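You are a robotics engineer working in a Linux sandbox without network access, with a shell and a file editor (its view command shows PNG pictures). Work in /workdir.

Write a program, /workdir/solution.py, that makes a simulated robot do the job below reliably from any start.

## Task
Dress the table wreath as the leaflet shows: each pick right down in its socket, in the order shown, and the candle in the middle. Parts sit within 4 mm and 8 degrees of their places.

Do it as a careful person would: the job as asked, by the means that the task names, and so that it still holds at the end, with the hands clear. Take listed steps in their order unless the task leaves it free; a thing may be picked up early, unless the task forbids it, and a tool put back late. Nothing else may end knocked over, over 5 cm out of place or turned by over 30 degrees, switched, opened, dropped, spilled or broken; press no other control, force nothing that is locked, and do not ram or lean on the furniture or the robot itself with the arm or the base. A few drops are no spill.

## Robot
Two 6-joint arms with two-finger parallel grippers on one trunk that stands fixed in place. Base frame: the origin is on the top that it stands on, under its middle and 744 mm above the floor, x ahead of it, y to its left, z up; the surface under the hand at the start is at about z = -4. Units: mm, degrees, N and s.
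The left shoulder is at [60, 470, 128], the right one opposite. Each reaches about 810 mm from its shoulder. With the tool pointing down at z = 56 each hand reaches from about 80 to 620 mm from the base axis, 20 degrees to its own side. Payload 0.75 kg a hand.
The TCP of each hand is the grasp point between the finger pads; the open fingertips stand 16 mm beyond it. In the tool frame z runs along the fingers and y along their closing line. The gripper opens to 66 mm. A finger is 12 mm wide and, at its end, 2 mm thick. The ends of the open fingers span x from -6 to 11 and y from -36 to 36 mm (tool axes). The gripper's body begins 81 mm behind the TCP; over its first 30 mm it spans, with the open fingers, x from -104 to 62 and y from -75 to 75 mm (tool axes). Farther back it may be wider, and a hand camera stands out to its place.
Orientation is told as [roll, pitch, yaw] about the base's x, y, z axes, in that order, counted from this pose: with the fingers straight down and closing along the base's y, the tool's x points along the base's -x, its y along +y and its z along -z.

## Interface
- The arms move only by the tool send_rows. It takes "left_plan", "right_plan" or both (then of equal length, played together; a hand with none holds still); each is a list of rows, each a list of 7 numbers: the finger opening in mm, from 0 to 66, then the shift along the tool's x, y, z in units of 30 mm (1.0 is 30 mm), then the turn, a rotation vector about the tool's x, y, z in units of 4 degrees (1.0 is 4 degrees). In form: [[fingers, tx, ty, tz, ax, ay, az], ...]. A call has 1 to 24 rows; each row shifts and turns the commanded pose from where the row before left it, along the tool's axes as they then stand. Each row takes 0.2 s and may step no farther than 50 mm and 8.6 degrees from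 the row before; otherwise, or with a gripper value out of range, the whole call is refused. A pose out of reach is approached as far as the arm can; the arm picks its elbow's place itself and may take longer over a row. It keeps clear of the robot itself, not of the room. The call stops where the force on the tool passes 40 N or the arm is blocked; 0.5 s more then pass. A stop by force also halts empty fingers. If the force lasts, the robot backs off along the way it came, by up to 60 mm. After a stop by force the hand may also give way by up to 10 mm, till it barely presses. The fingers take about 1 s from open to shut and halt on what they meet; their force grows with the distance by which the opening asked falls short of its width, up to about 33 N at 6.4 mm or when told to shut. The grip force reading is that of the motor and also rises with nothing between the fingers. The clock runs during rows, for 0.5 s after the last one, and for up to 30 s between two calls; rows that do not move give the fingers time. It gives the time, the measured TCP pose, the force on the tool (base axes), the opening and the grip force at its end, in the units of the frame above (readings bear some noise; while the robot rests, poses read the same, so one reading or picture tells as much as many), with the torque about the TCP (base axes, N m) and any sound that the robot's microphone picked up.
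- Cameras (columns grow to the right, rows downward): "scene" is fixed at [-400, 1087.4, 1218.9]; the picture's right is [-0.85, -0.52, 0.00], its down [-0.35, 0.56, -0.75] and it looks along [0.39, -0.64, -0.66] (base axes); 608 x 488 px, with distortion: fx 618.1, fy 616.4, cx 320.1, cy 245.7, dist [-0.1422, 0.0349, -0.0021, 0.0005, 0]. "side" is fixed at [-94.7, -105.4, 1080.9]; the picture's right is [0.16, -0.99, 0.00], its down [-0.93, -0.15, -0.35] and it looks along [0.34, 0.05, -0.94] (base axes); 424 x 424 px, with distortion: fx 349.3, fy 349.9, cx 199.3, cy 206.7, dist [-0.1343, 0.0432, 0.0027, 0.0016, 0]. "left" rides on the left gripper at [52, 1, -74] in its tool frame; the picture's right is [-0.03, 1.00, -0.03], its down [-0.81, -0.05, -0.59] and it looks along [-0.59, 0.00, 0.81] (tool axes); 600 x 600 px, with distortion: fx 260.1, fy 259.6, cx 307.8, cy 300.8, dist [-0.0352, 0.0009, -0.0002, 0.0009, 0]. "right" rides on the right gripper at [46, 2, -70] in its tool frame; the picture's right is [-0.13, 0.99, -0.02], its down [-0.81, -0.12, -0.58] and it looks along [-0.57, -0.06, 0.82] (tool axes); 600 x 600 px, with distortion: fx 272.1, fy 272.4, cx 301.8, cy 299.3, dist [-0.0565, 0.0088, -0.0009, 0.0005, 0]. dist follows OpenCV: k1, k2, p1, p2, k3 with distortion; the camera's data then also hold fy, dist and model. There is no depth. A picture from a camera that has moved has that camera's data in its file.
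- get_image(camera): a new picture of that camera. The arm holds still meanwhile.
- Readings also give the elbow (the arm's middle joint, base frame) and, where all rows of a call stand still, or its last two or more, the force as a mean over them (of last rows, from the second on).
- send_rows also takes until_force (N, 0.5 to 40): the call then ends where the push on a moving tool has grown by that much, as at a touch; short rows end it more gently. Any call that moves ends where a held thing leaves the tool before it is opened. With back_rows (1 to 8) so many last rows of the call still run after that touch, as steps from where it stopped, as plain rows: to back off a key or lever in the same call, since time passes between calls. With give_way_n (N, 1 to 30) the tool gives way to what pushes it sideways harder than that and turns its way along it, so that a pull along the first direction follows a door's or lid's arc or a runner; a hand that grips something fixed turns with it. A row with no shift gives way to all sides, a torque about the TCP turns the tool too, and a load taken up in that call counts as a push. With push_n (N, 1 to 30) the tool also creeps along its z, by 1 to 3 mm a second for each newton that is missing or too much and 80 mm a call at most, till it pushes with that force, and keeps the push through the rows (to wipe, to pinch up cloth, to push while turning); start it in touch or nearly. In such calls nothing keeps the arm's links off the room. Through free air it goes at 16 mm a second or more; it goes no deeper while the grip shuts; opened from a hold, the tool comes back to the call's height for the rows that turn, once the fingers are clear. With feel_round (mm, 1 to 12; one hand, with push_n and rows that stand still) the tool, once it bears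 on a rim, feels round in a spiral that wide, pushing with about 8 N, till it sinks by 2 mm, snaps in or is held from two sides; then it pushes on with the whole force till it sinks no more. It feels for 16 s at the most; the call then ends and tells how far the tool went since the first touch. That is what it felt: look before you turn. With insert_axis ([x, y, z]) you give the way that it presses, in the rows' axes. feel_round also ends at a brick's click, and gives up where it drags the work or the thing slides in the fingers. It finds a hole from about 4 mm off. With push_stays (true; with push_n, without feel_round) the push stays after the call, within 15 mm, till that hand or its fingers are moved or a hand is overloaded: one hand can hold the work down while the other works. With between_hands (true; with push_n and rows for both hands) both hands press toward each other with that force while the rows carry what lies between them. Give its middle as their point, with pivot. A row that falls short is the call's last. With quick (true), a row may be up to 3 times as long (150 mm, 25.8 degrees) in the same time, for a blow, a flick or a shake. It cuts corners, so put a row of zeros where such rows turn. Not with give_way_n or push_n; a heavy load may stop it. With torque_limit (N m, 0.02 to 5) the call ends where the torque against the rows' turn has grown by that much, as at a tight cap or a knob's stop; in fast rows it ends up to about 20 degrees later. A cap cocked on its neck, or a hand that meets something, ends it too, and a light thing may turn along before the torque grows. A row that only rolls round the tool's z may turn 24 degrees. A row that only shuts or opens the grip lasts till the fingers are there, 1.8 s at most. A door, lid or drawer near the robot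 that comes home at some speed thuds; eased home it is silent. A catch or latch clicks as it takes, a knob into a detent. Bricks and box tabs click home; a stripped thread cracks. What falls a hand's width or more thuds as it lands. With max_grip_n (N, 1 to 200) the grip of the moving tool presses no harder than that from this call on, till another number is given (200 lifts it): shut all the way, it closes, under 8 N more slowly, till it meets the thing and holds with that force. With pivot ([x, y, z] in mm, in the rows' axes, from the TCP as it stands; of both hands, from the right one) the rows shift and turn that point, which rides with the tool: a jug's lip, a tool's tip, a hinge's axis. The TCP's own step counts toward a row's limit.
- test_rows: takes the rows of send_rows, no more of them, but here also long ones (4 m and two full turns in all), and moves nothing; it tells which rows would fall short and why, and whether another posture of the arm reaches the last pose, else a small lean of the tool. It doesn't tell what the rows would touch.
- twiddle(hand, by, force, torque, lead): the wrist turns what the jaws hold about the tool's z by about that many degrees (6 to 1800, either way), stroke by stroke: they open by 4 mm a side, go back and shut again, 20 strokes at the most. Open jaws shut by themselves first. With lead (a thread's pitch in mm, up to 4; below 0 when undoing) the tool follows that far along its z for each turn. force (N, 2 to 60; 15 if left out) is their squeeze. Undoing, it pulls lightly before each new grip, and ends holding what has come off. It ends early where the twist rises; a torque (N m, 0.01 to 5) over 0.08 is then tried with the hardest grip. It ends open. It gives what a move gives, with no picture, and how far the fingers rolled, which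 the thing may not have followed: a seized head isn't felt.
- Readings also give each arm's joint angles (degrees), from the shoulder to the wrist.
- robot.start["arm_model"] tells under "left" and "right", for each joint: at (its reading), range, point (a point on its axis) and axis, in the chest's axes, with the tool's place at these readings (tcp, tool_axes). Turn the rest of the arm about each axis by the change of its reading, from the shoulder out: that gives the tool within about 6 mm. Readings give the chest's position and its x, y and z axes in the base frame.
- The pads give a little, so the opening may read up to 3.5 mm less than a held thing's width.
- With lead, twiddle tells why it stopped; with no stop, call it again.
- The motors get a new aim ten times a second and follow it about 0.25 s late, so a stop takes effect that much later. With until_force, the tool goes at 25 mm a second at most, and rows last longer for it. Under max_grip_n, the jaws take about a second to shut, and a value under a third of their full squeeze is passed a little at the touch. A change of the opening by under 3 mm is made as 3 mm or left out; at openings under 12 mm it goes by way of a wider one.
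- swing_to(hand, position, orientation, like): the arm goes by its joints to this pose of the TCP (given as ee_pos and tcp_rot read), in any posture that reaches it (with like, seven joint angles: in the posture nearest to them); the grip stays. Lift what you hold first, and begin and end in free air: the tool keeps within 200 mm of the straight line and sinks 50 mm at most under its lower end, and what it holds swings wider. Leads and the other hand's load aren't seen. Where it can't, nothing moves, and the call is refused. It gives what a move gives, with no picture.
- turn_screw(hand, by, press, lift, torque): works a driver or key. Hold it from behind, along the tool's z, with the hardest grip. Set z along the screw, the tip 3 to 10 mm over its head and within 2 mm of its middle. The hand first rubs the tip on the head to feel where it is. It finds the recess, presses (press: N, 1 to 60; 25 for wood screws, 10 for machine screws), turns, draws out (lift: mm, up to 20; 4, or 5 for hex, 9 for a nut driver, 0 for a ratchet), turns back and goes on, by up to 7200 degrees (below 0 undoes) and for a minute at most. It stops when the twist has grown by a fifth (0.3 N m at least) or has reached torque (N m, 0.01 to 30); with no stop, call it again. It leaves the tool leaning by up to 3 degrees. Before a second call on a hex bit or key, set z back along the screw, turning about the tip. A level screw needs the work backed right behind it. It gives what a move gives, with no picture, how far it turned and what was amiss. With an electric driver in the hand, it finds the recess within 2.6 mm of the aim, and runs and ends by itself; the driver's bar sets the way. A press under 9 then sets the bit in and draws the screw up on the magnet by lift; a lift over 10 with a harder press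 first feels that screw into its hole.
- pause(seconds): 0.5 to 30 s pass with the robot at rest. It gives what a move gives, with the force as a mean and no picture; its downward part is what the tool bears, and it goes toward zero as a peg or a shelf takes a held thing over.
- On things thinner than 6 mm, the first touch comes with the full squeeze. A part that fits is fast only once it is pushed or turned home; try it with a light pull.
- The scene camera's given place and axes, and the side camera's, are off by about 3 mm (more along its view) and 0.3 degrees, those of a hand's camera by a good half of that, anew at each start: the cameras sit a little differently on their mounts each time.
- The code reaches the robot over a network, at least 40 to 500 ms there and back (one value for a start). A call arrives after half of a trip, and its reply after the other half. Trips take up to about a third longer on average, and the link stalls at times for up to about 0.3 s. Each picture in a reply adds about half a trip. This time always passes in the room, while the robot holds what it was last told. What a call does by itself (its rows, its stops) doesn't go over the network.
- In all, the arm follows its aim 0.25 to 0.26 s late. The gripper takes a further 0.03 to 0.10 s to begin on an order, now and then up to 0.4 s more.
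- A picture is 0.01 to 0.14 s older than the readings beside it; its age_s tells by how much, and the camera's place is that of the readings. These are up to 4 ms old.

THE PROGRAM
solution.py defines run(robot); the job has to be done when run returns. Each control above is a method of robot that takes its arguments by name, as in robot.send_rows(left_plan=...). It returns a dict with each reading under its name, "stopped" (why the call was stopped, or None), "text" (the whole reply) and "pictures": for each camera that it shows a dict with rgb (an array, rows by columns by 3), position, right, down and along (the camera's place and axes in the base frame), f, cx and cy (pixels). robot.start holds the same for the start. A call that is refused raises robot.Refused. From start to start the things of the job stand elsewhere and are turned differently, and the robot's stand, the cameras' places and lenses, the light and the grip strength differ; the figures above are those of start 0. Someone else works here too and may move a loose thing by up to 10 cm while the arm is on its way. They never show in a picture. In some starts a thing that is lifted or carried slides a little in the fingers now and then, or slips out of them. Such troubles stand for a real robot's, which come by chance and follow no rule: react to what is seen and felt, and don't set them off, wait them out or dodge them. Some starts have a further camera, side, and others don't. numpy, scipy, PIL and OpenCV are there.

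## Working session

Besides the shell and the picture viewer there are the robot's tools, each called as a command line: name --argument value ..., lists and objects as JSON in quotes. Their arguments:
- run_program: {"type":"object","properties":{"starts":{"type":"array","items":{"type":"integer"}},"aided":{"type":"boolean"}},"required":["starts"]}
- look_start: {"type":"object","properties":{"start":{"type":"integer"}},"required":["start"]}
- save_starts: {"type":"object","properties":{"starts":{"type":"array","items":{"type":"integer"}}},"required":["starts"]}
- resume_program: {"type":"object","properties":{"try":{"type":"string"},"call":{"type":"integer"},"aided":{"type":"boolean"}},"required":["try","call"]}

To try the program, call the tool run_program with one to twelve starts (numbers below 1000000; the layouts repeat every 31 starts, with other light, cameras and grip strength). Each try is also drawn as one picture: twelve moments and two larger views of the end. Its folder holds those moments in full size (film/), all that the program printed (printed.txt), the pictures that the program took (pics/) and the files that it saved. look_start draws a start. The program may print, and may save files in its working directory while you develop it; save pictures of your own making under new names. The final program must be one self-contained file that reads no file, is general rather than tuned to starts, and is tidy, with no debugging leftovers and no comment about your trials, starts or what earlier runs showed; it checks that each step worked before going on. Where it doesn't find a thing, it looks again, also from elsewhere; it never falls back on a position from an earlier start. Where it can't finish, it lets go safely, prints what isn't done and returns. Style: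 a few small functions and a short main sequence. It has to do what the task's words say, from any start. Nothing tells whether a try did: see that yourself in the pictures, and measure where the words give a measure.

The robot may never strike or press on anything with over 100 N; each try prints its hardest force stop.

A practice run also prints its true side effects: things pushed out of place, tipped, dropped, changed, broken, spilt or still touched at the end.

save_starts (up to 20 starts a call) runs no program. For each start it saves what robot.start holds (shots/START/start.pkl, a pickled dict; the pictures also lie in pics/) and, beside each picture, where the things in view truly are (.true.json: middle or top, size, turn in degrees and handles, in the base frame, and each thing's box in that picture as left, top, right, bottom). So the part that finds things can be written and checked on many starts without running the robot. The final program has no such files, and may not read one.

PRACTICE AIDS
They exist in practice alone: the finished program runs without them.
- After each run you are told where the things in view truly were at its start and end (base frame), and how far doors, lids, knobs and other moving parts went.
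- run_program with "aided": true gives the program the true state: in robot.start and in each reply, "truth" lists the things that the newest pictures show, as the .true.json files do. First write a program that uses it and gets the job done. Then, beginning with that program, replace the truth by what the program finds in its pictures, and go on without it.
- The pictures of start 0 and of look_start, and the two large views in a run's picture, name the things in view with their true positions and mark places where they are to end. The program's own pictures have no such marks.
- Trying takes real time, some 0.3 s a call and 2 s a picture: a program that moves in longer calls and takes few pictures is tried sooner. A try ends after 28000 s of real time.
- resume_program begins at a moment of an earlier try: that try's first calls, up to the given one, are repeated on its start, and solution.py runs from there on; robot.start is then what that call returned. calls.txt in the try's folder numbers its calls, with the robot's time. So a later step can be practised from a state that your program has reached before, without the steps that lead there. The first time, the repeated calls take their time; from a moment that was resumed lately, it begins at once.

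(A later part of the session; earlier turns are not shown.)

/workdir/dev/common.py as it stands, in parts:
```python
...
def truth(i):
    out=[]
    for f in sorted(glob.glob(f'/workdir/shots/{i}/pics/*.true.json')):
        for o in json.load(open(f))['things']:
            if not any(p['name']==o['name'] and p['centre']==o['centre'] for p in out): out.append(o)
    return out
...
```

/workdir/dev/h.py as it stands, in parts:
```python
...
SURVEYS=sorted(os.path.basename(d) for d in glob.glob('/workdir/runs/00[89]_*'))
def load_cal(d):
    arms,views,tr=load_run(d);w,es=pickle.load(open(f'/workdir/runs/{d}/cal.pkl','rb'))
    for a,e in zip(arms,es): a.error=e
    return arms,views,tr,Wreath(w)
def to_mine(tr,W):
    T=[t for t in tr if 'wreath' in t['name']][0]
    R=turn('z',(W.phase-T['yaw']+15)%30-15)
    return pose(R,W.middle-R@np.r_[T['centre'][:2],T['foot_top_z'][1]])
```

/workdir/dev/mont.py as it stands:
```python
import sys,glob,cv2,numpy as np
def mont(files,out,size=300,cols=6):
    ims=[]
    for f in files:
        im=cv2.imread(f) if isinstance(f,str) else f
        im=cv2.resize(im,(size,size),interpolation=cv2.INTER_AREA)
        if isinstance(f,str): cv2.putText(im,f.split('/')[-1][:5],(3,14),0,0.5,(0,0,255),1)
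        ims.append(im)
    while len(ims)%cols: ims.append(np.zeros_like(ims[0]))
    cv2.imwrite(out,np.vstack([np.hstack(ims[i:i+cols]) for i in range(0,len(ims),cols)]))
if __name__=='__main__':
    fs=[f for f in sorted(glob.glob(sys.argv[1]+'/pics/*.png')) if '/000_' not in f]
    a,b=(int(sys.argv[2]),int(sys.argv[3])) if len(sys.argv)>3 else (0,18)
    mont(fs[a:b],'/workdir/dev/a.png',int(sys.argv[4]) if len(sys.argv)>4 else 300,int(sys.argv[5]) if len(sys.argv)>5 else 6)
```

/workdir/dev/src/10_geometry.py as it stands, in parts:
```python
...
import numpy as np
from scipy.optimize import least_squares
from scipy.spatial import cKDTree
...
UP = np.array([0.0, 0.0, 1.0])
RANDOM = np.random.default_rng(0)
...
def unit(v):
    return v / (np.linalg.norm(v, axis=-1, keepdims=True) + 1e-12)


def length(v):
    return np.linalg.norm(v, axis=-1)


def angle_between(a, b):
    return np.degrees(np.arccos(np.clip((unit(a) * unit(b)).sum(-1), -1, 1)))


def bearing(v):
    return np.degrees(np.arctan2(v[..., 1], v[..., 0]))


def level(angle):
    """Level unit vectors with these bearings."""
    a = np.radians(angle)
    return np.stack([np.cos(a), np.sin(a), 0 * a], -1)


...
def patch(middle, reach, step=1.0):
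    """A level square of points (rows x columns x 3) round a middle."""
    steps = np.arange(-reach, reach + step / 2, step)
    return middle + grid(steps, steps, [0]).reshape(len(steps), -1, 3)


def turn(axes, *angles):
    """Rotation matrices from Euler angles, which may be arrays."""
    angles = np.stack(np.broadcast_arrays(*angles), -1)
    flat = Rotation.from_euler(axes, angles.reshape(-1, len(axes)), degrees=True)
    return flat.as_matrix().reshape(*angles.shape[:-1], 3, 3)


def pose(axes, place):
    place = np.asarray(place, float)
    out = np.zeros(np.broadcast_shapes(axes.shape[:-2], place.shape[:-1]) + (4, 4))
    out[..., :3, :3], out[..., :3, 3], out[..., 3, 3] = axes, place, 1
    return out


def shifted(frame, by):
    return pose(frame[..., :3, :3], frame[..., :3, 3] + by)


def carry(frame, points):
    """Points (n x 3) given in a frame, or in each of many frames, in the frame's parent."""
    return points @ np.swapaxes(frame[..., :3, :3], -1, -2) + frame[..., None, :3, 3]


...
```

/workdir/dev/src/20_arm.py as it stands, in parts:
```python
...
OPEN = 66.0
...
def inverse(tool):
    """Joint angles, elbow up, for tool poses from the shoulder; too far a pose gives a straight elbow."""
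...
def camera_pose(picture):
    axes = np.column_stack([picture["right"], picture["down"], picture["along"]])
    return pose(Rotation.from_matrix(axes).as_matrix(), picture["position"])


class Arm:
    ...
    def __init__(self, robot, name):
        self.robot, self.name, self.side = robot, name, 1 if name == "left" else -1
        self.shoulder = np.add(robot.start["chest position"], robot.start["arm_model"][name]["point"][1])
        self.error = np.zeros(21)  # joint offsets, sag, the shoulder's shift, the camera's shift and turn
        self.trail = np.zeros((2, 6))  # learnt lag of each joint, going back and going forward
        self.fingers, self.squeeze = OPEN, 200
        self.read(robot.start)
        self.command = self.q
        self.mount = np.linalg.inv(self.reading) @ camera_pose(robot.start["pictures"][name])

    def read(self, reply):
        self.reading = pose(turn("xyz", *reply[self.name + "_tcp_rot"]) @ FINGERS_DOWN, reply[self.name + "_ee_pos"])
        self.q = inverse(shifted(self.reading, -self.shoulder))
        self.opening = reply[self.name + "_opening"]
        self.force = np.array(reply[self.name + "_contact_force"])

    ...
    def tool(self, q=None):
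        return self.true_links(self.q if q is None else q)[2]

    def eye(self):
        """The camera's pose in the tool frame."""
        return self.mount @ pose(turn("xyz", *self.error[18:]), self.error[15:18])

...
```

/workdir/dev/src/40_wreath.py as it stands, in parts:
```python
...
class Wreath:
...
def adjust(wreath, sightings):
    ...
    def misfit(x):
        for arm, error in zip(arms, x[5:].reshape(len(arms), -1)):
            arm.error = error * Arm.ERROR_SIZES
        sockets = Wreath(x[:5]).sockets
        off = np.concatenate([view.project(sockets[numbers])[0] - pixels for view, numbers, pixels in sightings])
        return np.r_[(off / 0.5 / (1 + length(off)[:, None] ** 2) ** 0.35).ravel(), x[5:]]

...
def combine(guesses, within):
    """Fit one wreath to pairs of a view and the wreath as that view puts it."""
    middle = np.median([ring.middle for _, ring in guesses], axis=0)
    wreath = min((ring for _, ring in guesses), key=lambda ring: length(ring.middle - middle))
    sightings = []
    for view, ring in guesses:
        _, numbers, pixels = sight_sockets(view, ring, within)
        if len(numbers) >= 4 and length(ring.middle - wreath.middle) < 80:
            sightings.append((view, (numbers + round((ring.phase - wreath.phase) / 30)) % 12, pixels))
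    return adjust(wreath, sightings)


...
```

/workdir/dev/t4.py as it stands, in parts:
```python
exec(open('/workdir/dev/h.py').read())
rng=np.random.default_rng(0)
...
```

View /workdir/dev/a.png

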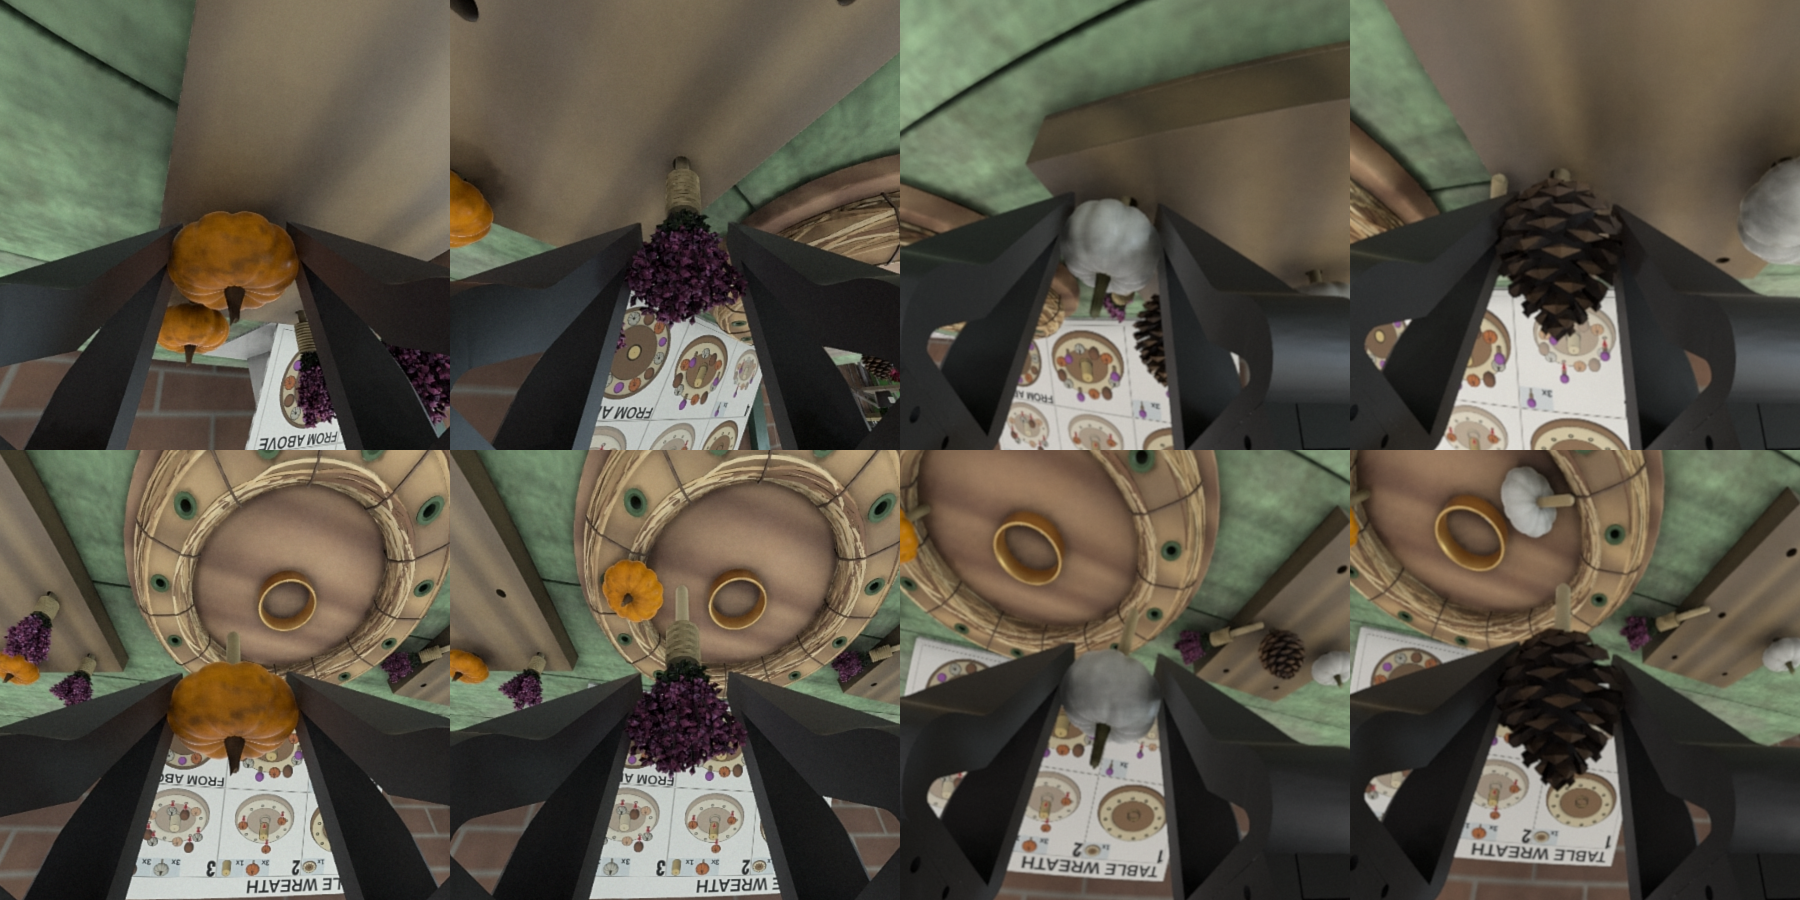

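```bash
cd /workdir && cat > dev/src/30_view.py <<'E'


# ---------------------------------------------------------------- pictures

# Mean and spread of log(red / green), log(blue / green) and log(red), all taken against the table's colour.
COLOURS = {
    "table": [(0.0, 0.02, -0.1), (0.045, 0.05, 0.3)],
    "holder": [(0.25, 0.03, 0.0), (0.055, 0.05, 0.17)],
    "straw": [(0.24, -0.13, 0.3), (0.07, 0.06, 0.28)],
    "pumpkin": [(0.6, -0.9, 0.35), (0.14, 0.22, 0.35)],
    "gourd": [(0.115, 0.16, 0.35), (0.035, 0.045, 0.3)],
    "cone": [(0.3, 0.06, -0.9), (0.09, 0.08, 0.3)],
    "heather": [(0.6, 0.52, -0.55), (0.16, 0.13, 0.4)],
    "robot": [(0.08, 0.23, -0.8), (0.04, 0.06, 0.4)],
}
# Sections of a finger: tool z, thickness, least and greatest tool x.
FINGER = np.array([(-75, 27, -33, 25), (-45, 27, -33, 25), (-20, 18, -22, 17), (0, 9, -13, 12), (16, 2, -6, 8)])


class View:
    """A picture from a hand's camera, with the joint readings at which it was taken."""

    def __init__(self, arm, picture):
        self.arm, self.rgb = arm, np.float32(picture["rgb"])
        self.q = inverse(shifted(camera_pose(picture) @ np.linalg.inv(arm.mount), -arm.shoulder))
        self.focal, self.centre = np.array([picture["f"], picture["fy"]]), np.array([picture["cx"], picture["cy"]])
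        self.lens = np.array(picture["dist"], float)
        self.place()
        self.clear = np.ones(self.rgb.shape[:2], np.float32)
        finger = np.array([(x, arm.opening / 2 + y, z) for z, thick, *xs in FINGER for x in xs for y in (0, thick + 2)])
        for side in (1, -1):
            pixels = self.project(carry(self.tool, finger * [1.1, side, 1.05]))[0]
            cv2.fillConvexPoly(self.clear, cv2.convexHull(np.int32(np.clip(pixels, -9999, 9999))), 0)

    def place(self):
        """Work out where the picture was taken from, by the arm's present calibration."""
        self.tool = self.arm.tool(self.q)
        camera = self.tool @ self.arm.eye()
        self.axes, self.eye = camera[:3, :3], camera[:3, 3]

    def distort(self, xy):
        k1, k2, p1, p2, k3 = self.lens
        r2 = np.minimum((xy * xy).sum(-1, keepdims=True), 5)
        return xy * (1 + r2 * (k1 + r2 * (k2 + r2 * k3)) + 2 * xy @ [[p2], [p1]]) + r2 * [p2, p1]

    def project(self, points):
        """Pixels of points in the base frame, and the pixels that a millimetre spans there."""
        local = (points - self.eye) @ self.axes
        depth = np.maximum(local[..., 2:], 1)
        return self.distort(local[..., :2] / depth) * self.focal + self.centre, self.focal[0] / depth[..., 0]

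    def sample(self, image, points):
        """What an image the size of this picture holds at a table (rows x columns x 3) of points."""
        return cv2.remap(image, np.float32(self.project(points)[0]), None, cv2.INTER_LINEAR)

    def classify(self, table):
        """Share each pixel out among the colours. The table, at this height, gives the camera's colour cast."""
        logs = np.log(cv2.GaussianBlur(self.rgb, (0, 0), 1.0) + 4)
        ground = patch(np.array([300, 0, table]), 500, 8)[28:88]
        seen = self.sample(logs, ground)[self.sample(self.clear, ground) > 0.999]
        green = seen @ [-0.5, 1, -0.5]
        if self.arm.cast is None:
            self.arm.cast = np.median(seen[green > 0.6 * np.percentile(green, 90)], axis=0)
        seen = seen[green > self.arm.cast @ [-0.5, 1, -0.5] - 0.05]
        logs -= np.median(np.vstack([seen, np.tile(self.arm.cast, (100, 1))]), axis=0)
        features = logs @ np.float32([[1, 0, 1], [-1, -1, 0], [0, 1, 0]])
        features[..., 1] = np.maximum(features[..., 1], -0.9)
        odds = {name: (1 + np.square((features - np.float32(mean)) / np.float32(spread)).sum(-1) / 8) ** -5.5
                for name, (mean, spread) in COLOURS.items()}
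        share = self.clear / (sum(odds.values()) + 1e-4)
        self.colour = {name: part * share for name, part in odds.items()}
        return self
E
python3 - <<'E'
p='/workdir/dev/src/40_wreath.py';s=open(p).read()
s=s.replace('''        sockets = Wreath(x[:5]).sockets
''','''        for view, _, _ in sightings:
            view.place()
        sockets = Wreath(x[:5]).sockets
''')
s=s.replace('''    for view, ring in guesses:
''','''    for view, ring in guesses:
        view.place()
''')
open(p,'w').write(s)
p='/workdir/dev/src/20_arm.py';s=open(p).read()
s=s.replace("self.fingers, self.squeeze = OPEN, 200","self.fingers, self.squeeze, self.cast = OPEN, 200, None")
open(p,'w').write(s)
p='/workdir/dev/h.py';s=open(p).read()
s=s.replace("    return arms,views,tr,Wreath(w)","    for v in views: v.place();v.classify(Wreath(w).table)\n    return arms,views,tr,Wreath(w)")
s+='''
PAL={'pumpkin':(0,140,255),'gourd':(255,255,255),'cone':(0,0,255),'heather':(255,0,255),'holder':(255,120,0),'straw':(0,230,230),'table':(0,120,0),'robot':(90,90,90)}
def paint(v): return np.uint8(sum(v.colour[n][...,None]*np.float32(c) for n,c in PAL.items()))
def bgr(v): return np.uint8(v.rgb[...,::-1]).copy()
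'''
open(p,'w').write(s)
E
cat > dev/t5.py <<'E'
exec(open('/workdir/dev/h.py').read())
a=[];b=[]
for d,i in [('008_start1',2),('009_start8',17),('009_start15',3),('009_start27',11),('009_start23',7),('009_start7',12),('008_start0',4),('009_start12',0)]:
    t=time.time();arms,views,tr,W=load_cal(d);v=views[i];a.append(bgr(v));b.append(paint(v));print(time.time()-t)
mont(a[:4]+b[:4]+a[4:]+b[4:],'/workdir/dev/a.png',400,4)
E
python3 dev/t5.py
```

```text
2.1226632595062256
2.241358995437622
1.876758098602295
1.8609144687652588
1.87107253074646
1.8360424041748047
1.8599026203155518
1.816046953201294
```

View /workdir/dev/a.png

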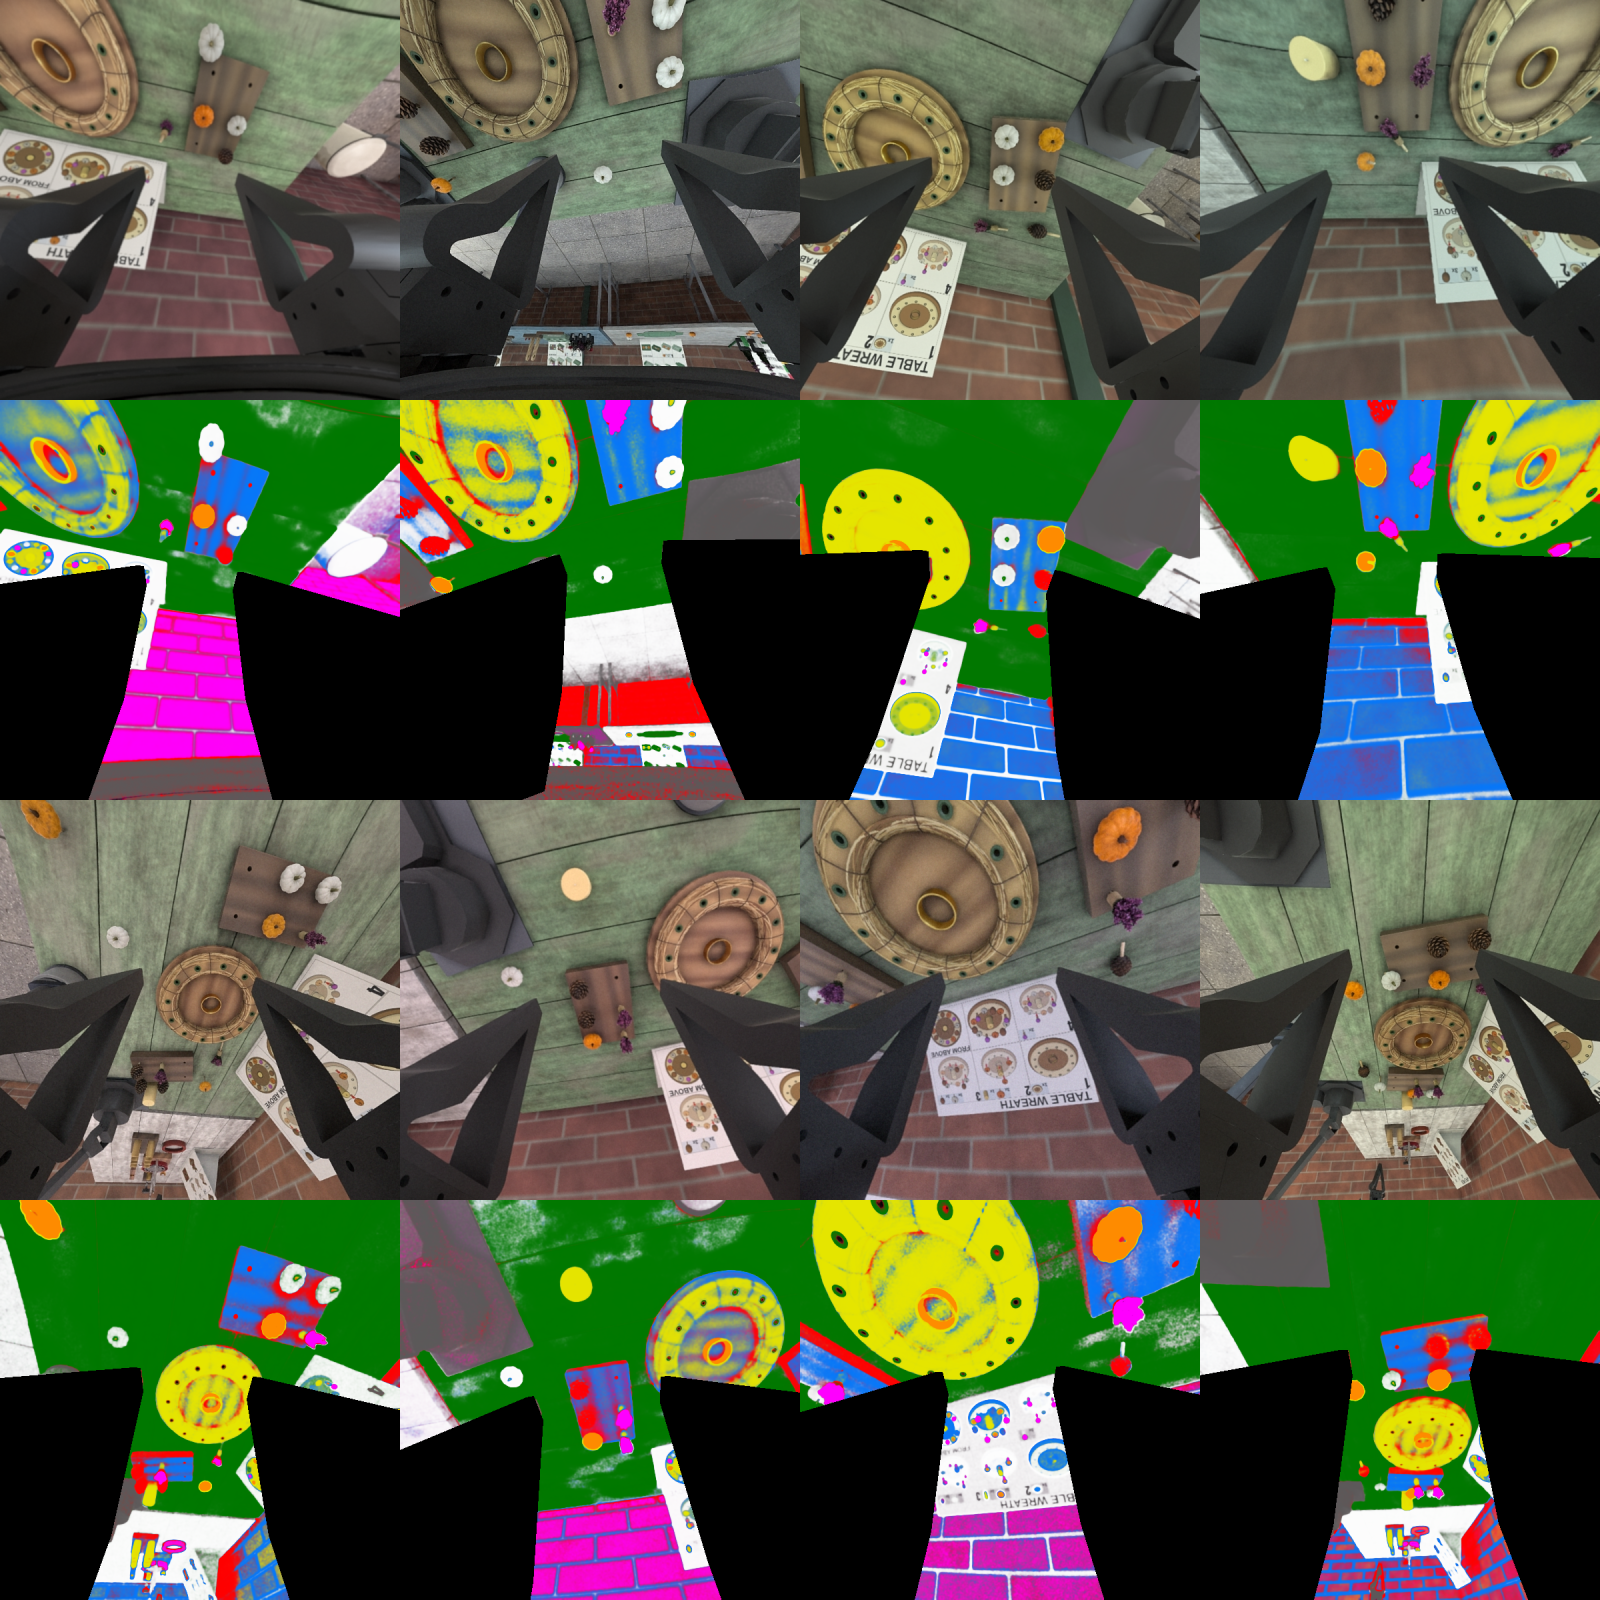

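```bash
cd /workdir && python3 - <<'E'
import sys;sys.path.insert(0,'dev')
from common import *
for i in range(31):
    T=truth(i);s=T[0]['size'][0]/290
    L=[t for t in T if t['name']=='leaflet'];H=[t for t in T if 'holder' in t['name']]
    print(i,round(s,3),T[0]['centre'][:2],T[0]['yaw'],[(t['centre'][:2],t['yaw'],np.round(np.array(t['size'])/s).tolist()) for t in L],[np.round(np.array(t['size'])/s).tolist() for t in H][:1],{t['name'] for t in T}-{'leaflet','pick holder','straw wreath','pumpkin pick','gourd pick','heather pick','pine cone pick','pillar candle'} or '')
for n in ['pumpkin','gourd','pine','heather','pillar']:
    a=np.array([np.array(t['size'])/(truth(i)[0]['size'][0]/290) for i in range(31) for t in truth(i) if n in t['name']]);print(n,a.mean(0),a.std(0))
E
```

```text
0 0.983 [266.0, -15.0] -73.0 [] [[136.0, 206.0, 27.0]] 
1 0.966 [351.0, -18.0] -75.0 [] [[136.0, 206.0, 27.0]] 
2 1.0 [253.0, -32.0] -92.0 [] [[136.0, 206.0, 27.0]] 
3 0.976 [321.0, -18.0] -105.0 [] [[136.0, 206.0, 27.0]] 
4 1.031 [286.0, -52.0] -113.0 [] [[136.0, 207.0, 27.0]] 
5 1.038 [342.0, 2.0] -111.0 [([655.0, -33.0], -99.0, [432.0, 198.0, 273.0])] [[136.0, 206.0, 27.0]] 
6 1.045 [250.0, -81.0] -75.0 [([536.0, 7.0], -78.0, [391.0, 180.0, 248.0])] [[136.0, 206.0, 27.0]] 
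7 0.972 [285.0, -6.0] 78.0 [([624.0, 11.0], -92.0, [400.0, 183.0, 253.0])] [[136.0, 207.0, 27.0]] 
8 1.045 [252.0, -1.0] -100.0 [([540.0, 11.0], -87.0, [434.0, 199.0, 274.0])] [[136.0, 206.0, 27.0]] 
9 0.931 [322.0, -24.0] -89.0 [([620.0, 86.0], -89.0, [461.0, 212.0, 291.0])] [[136.0, 206.0, 27.0]] 
10 0.924 [247.0, 49.0] -89.0 [([569.0, -29.0], -95.0, [433.0, 198.0, 274.0])] [[136.0, 207.0, 27.0]] 
11 0.986 [357.0, -28.0] -79.0 [] [[136.0, 206.0, 27.0]] 
12 1.079 [393.0, -50.0] -93.0 [] [[136.0, 206.0, 27.0]] 
13 0.945 [271.0, 48.0] -105.0 [] [[137.0, 206.0, 28.0]] 
14 1.024 [326.0, 1.0] -81.0 [([599.0, -32.0], -98.0, [382.0, 175.0, 241.0])] [[136.0, 206.0, 27.0]] 
15 1.066 [324.0, 48.0] -91.0 [] [[136.0, 206.0, 27.0]] 
16 0.934 [354.0, 3.0] -91.0 [([621.0, 11.0], -103.0, [421.0, 193.0, 265.0])] [[136.0, 207.0, 27.0]] 
17 0.966 [298.0, -49.0] -92.0 [] [[136.0, 206.0, 27.0]] 
18 1.069 [351.0, 31.0] -82.0 [] [[136.0, 206.0, 27.0]] 
19 0.983 [301.0, -8.0] -64.0 [] [[136.0, 207.0, 27.0]] 
20 1.072 [339.0, -23.0] -91.0 [] [[136.0, 206.0, 27.0]] 
21 1.017 [332.0, -11.0] -99.0 [] [[136.0, 206.0, 27.0]] 
22 1.038 [346.0, 4.0] -71.0 [([627.0, 64.0], -87.0, [419.0, 193.0, 265.0])] [[136.0, 206.0, 27.0]] 
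23 0.945 [353.0, -5.0] -95.0 [] [[137.0, 206.0, 28.0]] 
24 1.034 [312.0, 113.0] -64.0 [] [[136.0, 206.0, 27.0]] 
25 0.962 [396.0, 28.0] -86.0 [] [[136.0, 206.0, 27.0]] 
26 0.962 [328.0, -96.0] -101.0 [] [[136.0, 206.0, 27.0]] 
27 1.045 [348.0, 6.0] -83.0 [] [[136.0, 206.0, 27.0]] 
28 0.948 [387.0, 83.0] -85.0 [] [[136.0, 207.0, 27.0]] 
29 0.941 [300.0, -45.0] -107.0 [] [[136.0, 206.0, 27.0]] 
30 0.948 [271.0, -55.0] -108.0 [] [[136.0, 206.0, 27.0]] 
pumpkin [45.25 44.44 65.74] [0.31 0.29 0.29]
gourd [42.68 42.85 69.08] [0.31 0.31 0.31]
pine [40.84 40.84 83.07] [0.31 0.31 0.3 ]
heather [40.03 40.03 94.99] [0.3  0.3  0.33]
pillar [43.98 43.98 80.06] [0.3  0.3  0.29]
```

```bash
cd /workdir && python3 - <<'E'
p='/workdir/dev/src/30_view.py';s=open(p).read()
a=s.index("        odds = {name")
s=s[:a]+'''        odds = np.dstack([(1 + np.square((features - mean) / spread).sum(-1) / 8) ** -5.5
                          for mean, spread in COLOURS.reshape(-1, 2, 3)])
        self.colour = np.uint8(255 * odds * (self.clear / (odds.sum(-1) + 1e-4))[..., None])
        return self


def vote(views, points):
    """The share of each colour in what the views show at a table of points."""
    total = 0
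    for view in views:
        nearness = np.minimum(350 / length(points - view.eye), 1) ** 3
        total = total + view.sample(view.colour, points) * np.float32(nearness[..., None])
    return total / (total.sum(-1, keepdims=True) + 100)
'''
a=s.index("COLOURS = {");b=s.index("# Sections of a finger")
s=s[:a]+'''TABLE, WOOD, STRAW, ORANGE, WHITE, BROWN, PURPLE, GREY = range(8)
COLOURS = np.float32([(0.0, 0.02, -0.1, 0.05, 0.06, 0.35), (0.25, 0.03, -0.03, 0.06, 0.06, 0.22),
                      (0.24, -0.13, 0.3, 0.07, 0.06, 0.28), (0.6, -0.9, 0.35, 0.13, 0.18, 0.35),
                      (0.115, 0.16, 0.4, 0.035, 0.045, 0.3), (0.3, 0.06, -0.95, 0.09, 0.08, 0.27),
                      (0.63, 0.56, -0.55, 0.15, 0.11, 0.4), (0.09, 0.23, -0.8, 0.05, 0.07, 0.4)])
'''+s[b:]
open(p,'w').write(s)
p='/workdir/dev/h.py';s=open(p).read()
a=s.index("PAL={")
s=s[:a]+'''PAL=np.float32([(0,120,0),(255,120,0),(0,230,230),(0,140,255),(255,255,255),(0,0,255),(255,0,255),(90,90,90)])
def paint(v): return np.uint8(v.colour/255.@PAL)
def bgr(v): return np.uint8(v.rgb[...,::-1]).copy()
'''
open(p,'w').write(s)
E
cat > dev/t5.py <<'E'
exec(open('/workdir/dev/h.py').read())
ims=[]
for d in SURVEYS:
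    arms,views,tr,W=load_cal(d)
    for z in (0,27*W.scale):
        pts=patch(np.array([320,0,W.table+z]),640,4)[45:275]
        ims.append(np.uint8(vote(views,pts)@PAL)[::-1,::-1])
cv2.imwrite('/workdir/dev/a.png',np.vstack([np.hstack(ims[i:i+6]) for i in range(0,24,6)]))
E
python3 dev/t5.py
```

```text
(no output)
```

View /workdir/dev/a.png

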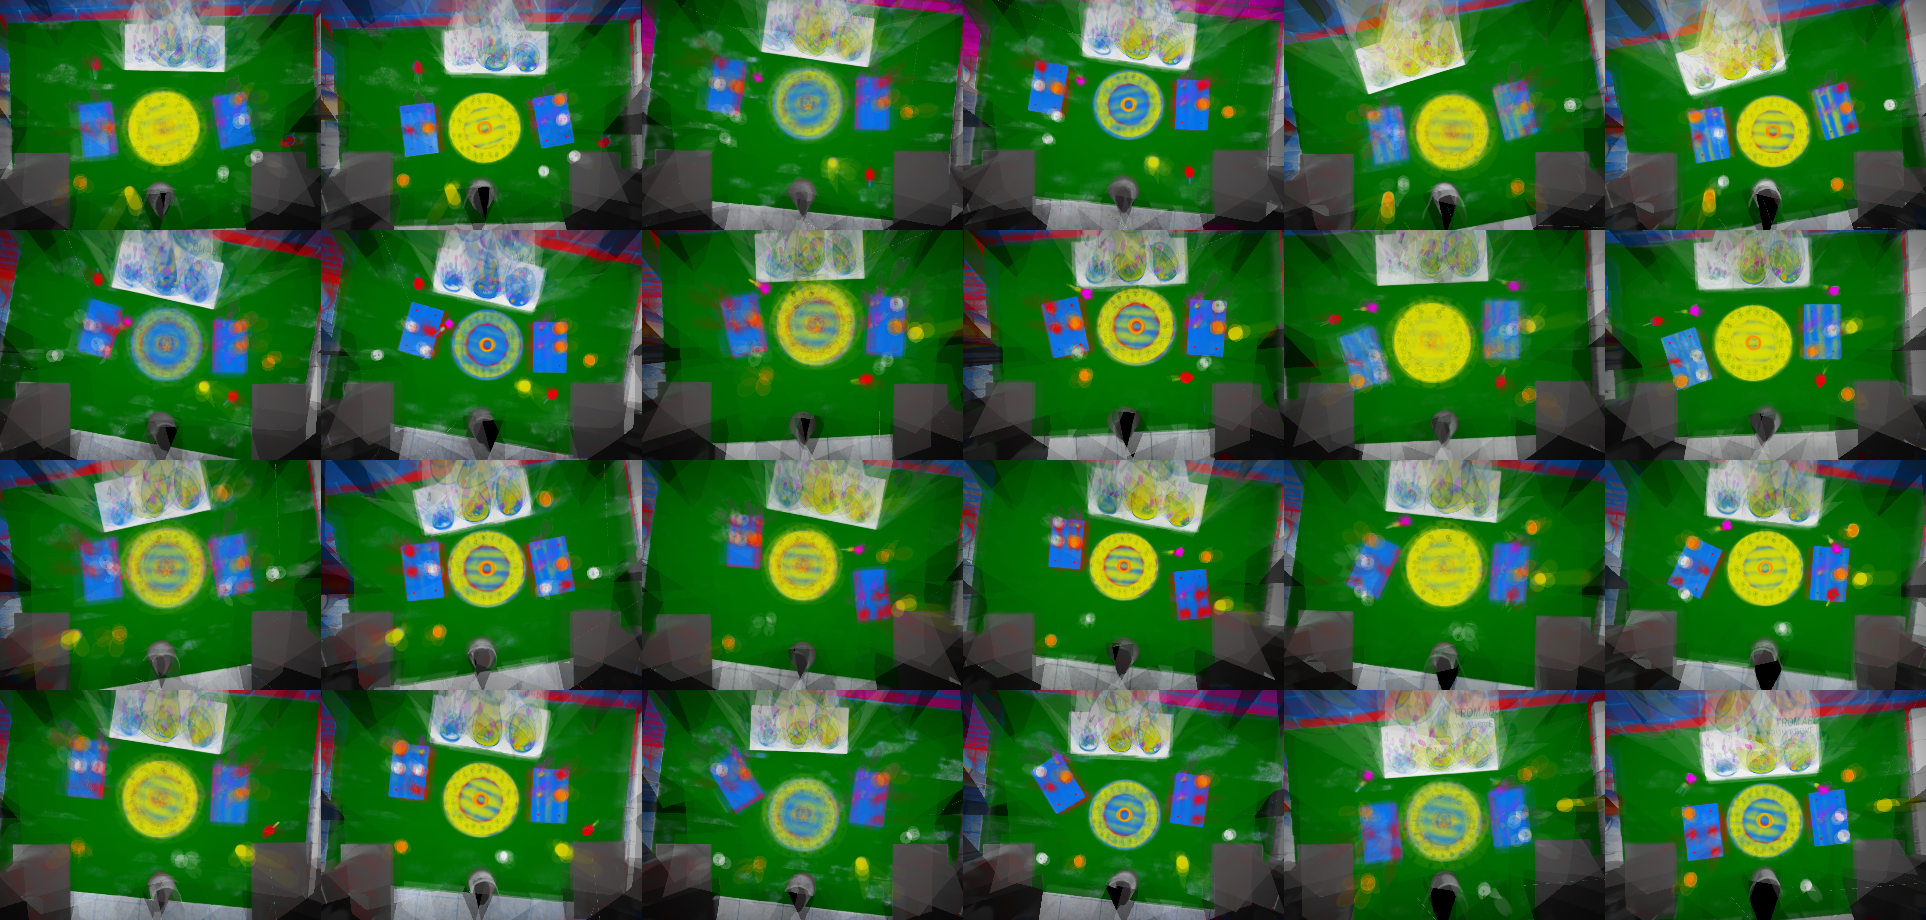

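```bash
cd /workdir && python3 - <<'E'
p='/workdir/dev/src/30_view.py';s=open(p).read()
s=s.replace("TABLE, WOOD, STRAW, ORANGE, WHITE, BROWN, PURPLE, GREY = range(8)","TABLE, WOOD, STRAW, ORANGE, WHITE, BROWN, PURPLE, GREY, YELLOW = range(9)")
s=s.replace("(0.09, 0.23, -0.8, 0.05, 0.07, 0.4)])","(0.09, 0.23, -0.8, 0.05, 0.07, 0.4),\n                      (0.22, -0.45, 0.45, 0.07, 0.18, 0.3)])")
open(p,'w').write(s)
p='/workdir/dev/h.py';s=open(p).read()
s=s.replace("(90,90,90)])","(90,90,90),(120,255,200)])")
open(p,'w').write(s)
p='/workdir/dev/src/10_geometry.py';s=open(p).read()
s=s.replace("from scipy.optimize","from scipy.ndimage import gaussian_filter\nfrom scipy.optimize")
s+='''

def pointing(axis):
    """Rotation matrices whose z runs along these axes."""
    return turn("ZYZ", bearing(axis), angle_between(axis, UP), -bearing(axis))


def lathe(profile, count=24):
    """Points on a body that is round about z, from pairs of height and radius."""
    return np.concatenate([z * UP + r * level(np.arange(count) * 360 / count) for z, r in profile])
'''
open(p,'w').write(s)
E
cat > dev/src/50_parts.py <<'E'


# ---------------------------------------------------------------- the parts

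# A body is an outline, as heights over the part's foot with radii, its colours and how ragged it is.
Body = namedtuple("Body", "profile colours ragged")
Kind = namedtuple("Kind", "name middle bodies")
PALE = [STRAW, YELLOW, WOOD]
PEG = Body([(0, 3), (29, 3)], PALE, 0.25)
PUMPKIN = Kind("pumpkin", 44.5, [
    Body([(32, 8), (34, 16), (39, 21), (44.5, 22.3), (50, 21), (55, 16), (57, 8)], [ORANGE], 0.6), PEG])
GOURD = Kind("gourd", 44.5, [
    Body([(32, 8), (34, 15), (39, 20), (44.5, 21.2), (50, 20), (55, 15), (57, 8)], [WHITE], 0.6), PEG])
CONE = Kind("pine cone", 54, [
    Body([(32, 7), (38, 15), (46, 19), (54, 19.5), (62, 17.5), (72, 12), (82, 3)], [BROWN], 1.2), PEG])
HEATHER = Kind("heather", 78, [
    Body([(58, 10), (66, 14), (74, 17), (82, 18), (89, 15), (93, 8)], [PURPLE], 1.5), PEG,
    Body([(31, 7), (50, 7)], PALE, 0.6)])
CANDLE = Kind("candle", 40, [Body([(0, 22), (80, 22)], [STRAW, YELLOW], 0.3)])
KINDS = [PUMPKIN, CANDLE, GOURD, CONE, HEATHER]


class Part:
    """A pick or the candle. Its frame has the origin at its foot and z along it."""

    def __init__(self, kind, scale, frame):
        self.kind, self.scale, self.frame = kind, scale, frame
        self.foot, self.axis = frame[:3, 3], frame[:3, 2]
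        self.middle = self.foot + kind.middle * scale * self.axis

    def at(self, frame):
        return Part(self.kind, self.scale, frame)

    def about(self, middle, axis):
        return self.at(pose(pointing(axis), middle - self.kind.middle * self.scale * unit(axis)))


def outline(view, part, body, count=48):
    """Points round a body's outline in a view, and the outward directions there."""
    points = carry(part.frame, part.scale * lathe(body.profile))
    local = (points - view.eye) @ pointing(part.middle - view.eye)
    hull = cv2.convexHull(np.float32(local[:, :2] / local[:, 2:]), returnPoints=False)[:, 0]
    hull = np.r_[hull, hull[0]]
    along = np.r_[0, length(np.diff(unit(local[hull]), axis=0)).cumsum()]
    steps = np.arange(count) * along[-1] / count
    rim = np.column_stack([np.interp(steps, along, column) for column in points[hull].T])
    return rim, unit(np.cross(np.roll(rim, -1, 0) - np.roll(rim, 1, 0), rim - view.eye))


def edges(view, part, body, reach):
    """A body's outline and outward directions, how far out the picture has the edge, and how plain it is."""
    rim, out = outline(view, part, body)
    reach = min(reach, 0.9 * max(r for _, r in body.profile))
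    points = rim[:, None] + np.linspace(-1.5, 1.5, 19)[:, None] * reach * out[:, None]
    rgb, colour = view.sample(view.rgb, points), view.sample(view.colour, points) / 255
    rgb -= 0.7 * rgb.mean(-1, keepdims=True)
    inner, outer = rgb[:, :4].mean(1, keepdims=True), rgb[:, -4:].mean(1, keepdims=True)
    contrast = np.square(inner - outer).sum(-1)
    inside = np.clip(((rgb - outer) * (inner - outer)).sum(-1) / (contrast + 1e-6), 0, 1)
    own = colour[..., body.colours].sum(-1)
    plain = np.clip(own[:, :4].mean(1) - own[:, -4:].mean(1), 0, 1) * (view.sample(view.clear, points).min(1) > 0.9)
    return rim, out, (inside - 0.5).sum(1) * reach / 6, plain


def fit(part, views, reaches=(6, 5, 4, 3, 2, 2), trust=(30, 40)):
    """Settle a part on its outline in the views, held near where it was by trust (mm, degrees).

    Returns the part and the share of its outline that the views bear out."""
    first = part
    for reach in reaches:
        rows = [np.column_stack([np.eye(6), np.r_[first.middle - part.middle, np.cross(part.axis, first.axis)]])
                / np.repeat([trust[0], np.radians(trust[1])], 3)[:, None]]
        borne = []
        for view in views:
            blur = length(part.middle - view.eye) / 400
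            for body in part.kind.bodies:
                rim, out, gap, plain = edges(view, part, body, max(reach, 3 * blur, 2.5 * body.ragged))
                weight = plain / np.hypot(body.ragged, blur) / np.hypot(1, 2 * gap / reach) / 2
                rows.append(np.column_stack([out, np.cross(rim - part.middle, out), gap]) * weight[:, None])
                borne.append(plain.mean())
        rows = np.vstack(rows)
        step = np.linalg.lstsq(rows[:, :6], rows[:, 6], rcond=None)[0]
        part = part.about(part.middle + step[:3], part.axis + np.cross(step[3:], part.axis))
    return part, np.mean(borne)


def recognise(part, views, floor):
    """The pose of a part of which only the rough middle is known, and how well the views bear it out."""
    views = [view for view in views if view.sample(view.clear, patch(part.middle, 15, 15)).min() > 0.9]
    views = sorted(views, key=lambda view: length(view.eye - part.middle))[:5]
    axes = unit(RANDOM.normal(size=(1500, 3)))
    axes = axes[part.middle[2] - part.kind.middle * part.scale * axes[:, 2] > floor - 5]
    frames = pose(pointing(axes), part.middle - part.kind.middle * part.scale * axes)
    score = sum(vote(views, carry(frames, part.scale * lathe(np.multiply(body.profile, [0.97, 0.8]) + [2, 0], 8)))
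                [..., body.colours].sum(-1).mean(-1) for body in part.kind.bodies)
    trials = [UP]
    for _ in range(5):
        score[angle_between(axes, trials[-1]) < 30] = -1
        trials.append(axes[score.argmax()])
    return max((fit(part.about(part.middle, axis), views) for axis in trials), key=lambda result: result[1])
E
cat > dev/src/60_scene.py <<'E'


# ---------------------------------------------------------------- the scene

CELL = 5


def best_boxes(score, ground, size, bearings, count):
    """Frames of the boxes of this size that hold the most score, with the least round them."""
    cells = patch(0, CELL * (max(size) // 8 + 4), CELL)
    fits = []
    for angle in bearings:
        beyond = (abs(cells @ turn("z", angle))[..., :2] - np.divide(size, 2)).max(-1)
        box, rim = beyond < 0, abs(beyond - 8) < 8
        fits.append(cv2.filter2D(score, -1, box / box.sum() - 0.6 * rim / rim.sum(), borderType=cv2.BORDER_CONSTANT))
    fits, frames = np.array(fits), []
    for _ in range(count):
        k, i, j = np.unravel_index(fits.argmax(), fits.shape)
        frames.append(pose(turn("z", bearings[k]), ground[i, j]))
        fits[:, length(ground - ground[i, j]) < max(size)] = -1
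    return frames


class Scene:
    """What stands where on the table."""

    def __init__(self, wreath, views):
        self.wreath, self.scale = wreath, wreath.scale
        ground = patch(np.array([320, 0, wreath.table]), 640, CELL)[36:-36]
        low, high = vote(views, ground), vote(views, ground + 27 * self.scale * UP)
        green = np.uint8(gaussian_filter(low[..., TABLE], 2) > 0.6)
        top = cv2.fillConvexPoly(green, cv2.convexHull(cv2.findNonZero(green)), 1) > 0
        self.corners = ground[tuple(cv2.convexHull(cv2.findNonZero(green))[:, 0, ::-1].T)]
        away = length((ground - wreath.middle)[..., :2]) > 150 * self.scale
        paper = (low[..., WHITE] + 0.7 * low[..., PALE].sum(-1) - low[..., TABLE]) * top
        paper[ground[..., 0] < wreath.middle[0] + 80] = -1
        self.leaflet, = best_boxes(paper * away, ground, (70, 420), np.arange(-30, 31, 2), 1)
        behind = (ground - self.leaflet[:3, 3]) @ self.leaflet[:3, :3]
        top &= (behind[..., 0] < -40) | (abs(behind[..., 1]) > 215)
        wood = (1 - high[..., TABLE] - high[..., GREY] + high[..., WOOD]) * top * away
        self.holders = best_boxes(wood, ground, np.multiply((206, 136), self.scale), np.arange(0, 180, 3), 2)
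        self.ground, self.top = ground, top


def search(views, scene, ground, allowed, wanted):
    """The likeliest parts over a patch of ground, one for each kind in the list."""
    places = ground + np.arange(12, 112, CELL)[:, None, None, None] * UP
    shares = np.array([vote(views, layer) for layer in places])
    radius = length((ground - scene.wreath.middle)[..., :2]) / scene.scale
    allowed = np.broadcast_to(allowed, places.shape[:-1]).copy()
    parts = []
    for kind, count in wanted:
        share = shares[..., kind.bodies[0].colours].sum(-1) ** 2
        score = gaussian_filter(share, 1.6) - gaussian_filter(share, (1.6, 5, 5))
        if kind is CANDLE:
            score *= (radius > 155) | (radius < 45)
        for _ in range(count):
            best = np.unravel_index((score * allowed).argmax(), score.shape)
            part = Part(kind, scene.scale, np.eye(4)).about(places[best], UP)
            part.score = score[best]
            score[length(places - places[best]) < (60 if kind is CANDLE else 38)] = 0
            parts.append(part)
    return parts
E
cat > dev/t6.py <<'E'
exec(open('/workdir/dev/h.py').read())
KN={'pumpkin':PUMPKIN,'gourd':GOURD,'pine':CONE,'heather':HEATHER,'pillar':CANDLE}
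for d in SURVEYS:
    arms,views,tr,W=load_cal(d);M=to_mine(tr,W);t0=time.process_time()
    sc=Scene(W,views);t1=time.process_time()
    parts=search(views,sc,sc.ground,sc.top,[(k,2 if k is CANDLE else 4) for k in KINDS]);t2=time.process_time()
    out=[]
    for t in tr:
        c=carry(M,np.array([t['centre']]))[0]
        if 'holder' in t['name']:
            h=min(sc.holders,key=lambda h:length(h[:2,3]-c[:2]));out.append('H %.0f %.0f'%(length(h[:2,3]-c[:2]),(bearing(h[:3,0])-t['yaw'])%180-90))
        if 'leaflet' in t['name']:
            l=(c-sc.leaflet[:3,3])@sc.leaflet[:3,:3];out.append('L %.0f %.0f %.0f'%(l[0]-t['size'][1]/2+35,l[1],bearing(sc.leaflet[:3,0])-t['yaw']-90))
    print(d,out,'%.1f %.1f'%(t1-t0,t2-t1))
    s=''
    for p in parts:
        dd=min(length(carry(M,np.array([t['centre']]))[0]-p.middle) for t in tr if KN.get(t['name'].split()[0]) is p.kind)
        s+=' %s%.2f%s'%(p.kind.name[:2],p.score,'' if dd<40 else '*')
    print('   ',s)
    pickle.dump([(KINDS.index(p.kind),p.frame,p.score) for p in parts],open(f'/workdir/runs/{d}/parts.pkl','wb'))
E
python3 dev/t6.py
```

```text
008_start0 ['H 3 -1', 'H 2 -1', 'L -2 0 1'] 0.5 3.1
     pu0.56 pu0.49 pu0.46 pu0.32 ca0.39 ca0.37 go0.43 go0.41 go0.37 go0.34* pi0.37 pi0.36 pi0.20 pi0.15* he0.54 he0.54 he0.53 he0.11
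008_start1 ['H 3 -1', 'H 4 0', 'L -1 -11 0'] 0.5 3.0
     pu0.55 pu0.55 pu0.50 pu0.32* ca0.50 ca0.23* go0.47 go0.45 go0.43 go0.36* pi0.53 pi0.52 pi0.50 pi0.38 he0.55 he0.50 he0.43 he0.16*
008_start2 ['H 1 0', 'H 2 1', 'L 1 6 1'] 0.5 3.2
     pu0.54 pu0.51 pu0.47 pu0.37* ca0.41* ca0.34 go0.48 go0.44 go0.42 go0.32* pi0.46 pi0.44 pi0.44 pi0.29 he0.54 he0.54 he0.52 he0.15
008_start3 ['H 3 0', 'H 3 1', 'L -2 -4 0'] 0.5 3.2
     pu0.54 pu0.54 pu0.52 pu0.31 ca0.52 ca0.51 go0.45 go0.43 go0.36* go0.36 pi0.57 pi0.48 pi0.48 pi0.30* he0.54 he0.50 he0.50 he0.15
009_start12 ['H 2 0', 'H 2 -1', 'L -4 4 -1'] 0.5 3.0
     pu0.53 pu0.53 pu0.49 pu0.36 ca0.46* ca0.41 go0.28 go0.27* go0.27 go0.26* pi0.51 pi0.46 pi0.44 pi0.32 he0.54 he0.53 he0.52 he0.25*
009_start15 ['H 3 0', 'H 2 0', 'L 2 -13 -2'] 0.4 3.0
     pu0.49 pu0.46 pu0.44 pu0.26 ca0.43 ca0.35 go0.30 go0.29 go0.27 go0.25* pi0.46 pi0.38 pi0.37 pi0.26 he0.56 he0.55 he0.49 he0.22*
009_start20 ['H 3 0', 'H 1 1', 'L -1 -5 0'] 0.5 3.1
     pu0.53 pu0.44 pu0.43 pu0.34 ca0.41 ca0.39 go0.46 go0.45 go0.42 go0.35* pi0.50 pi0.48 pi0.48 pi0.38 he0.55 he0.52 he0.51 he0.16
009_start23 ['H 2 1', 'H 3 0', 'L -2 24 2'] 0.5 3.2
     pu0.54 pu0.52 pu0.50 pu0.36 ca0.47 ca0.36 go0.34* go0.30* go0.29* go0.29 pi0.49 pi0.44 pi0.42 pi0.33 he0.49 he0.47 he0.42 he0.15*
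009_start27 ['H 3 -3', 'H 4 0', 'L -3 -13 -1'] 0.5 3.4
     pu0.52 pu0.51 pu0.45 pu0.33 ca0.49* ca0.44 go0.42 go0.39* go0.37 go0.36 pi0.38 pi0.37 pi0.35 pi0.27 he0.55 he0.52 he0.50 he0.20*
009_start5 ['H 3 1', 'L -2 16 1', 'H 4 0'] 0.5 3.3
     pu0.54 pu0.53 pu0.44 pu0.36 ca0.47* ca0.44 go0.47 go0.46 go0.44 go0.36* pi0.46 pi0.45 pi0.43 pi0.33 he0.55 he0.52 he0.47 he0.17
009_start7 ['H 5 -1', 'L -1 -3 0', 'H 4 -1'] 0.5 3.3
     pu0.54 pu0.53 pu0.49 pu0.33 ca0.48 ca0.31 go0.43 go0.41 go0.40 go0.33 pi0.47 pi0.42 pi0.38 pi0.29 he0.55 he0.50 he0.49 he0.15
009_start8 ['L -2 -21 1', 'H 3 0', 'H 0 0'] 0.4 2.8
     pu0.54 pu0.52 pu0.49 pu0.32 ca0.37* ca0.34 go0.43* go0.41 go0.39* go0.38 pi0.48 pi0.47 pi0.44 pi0.26 he0.55 he0.55 he0.55 he0.21*
```

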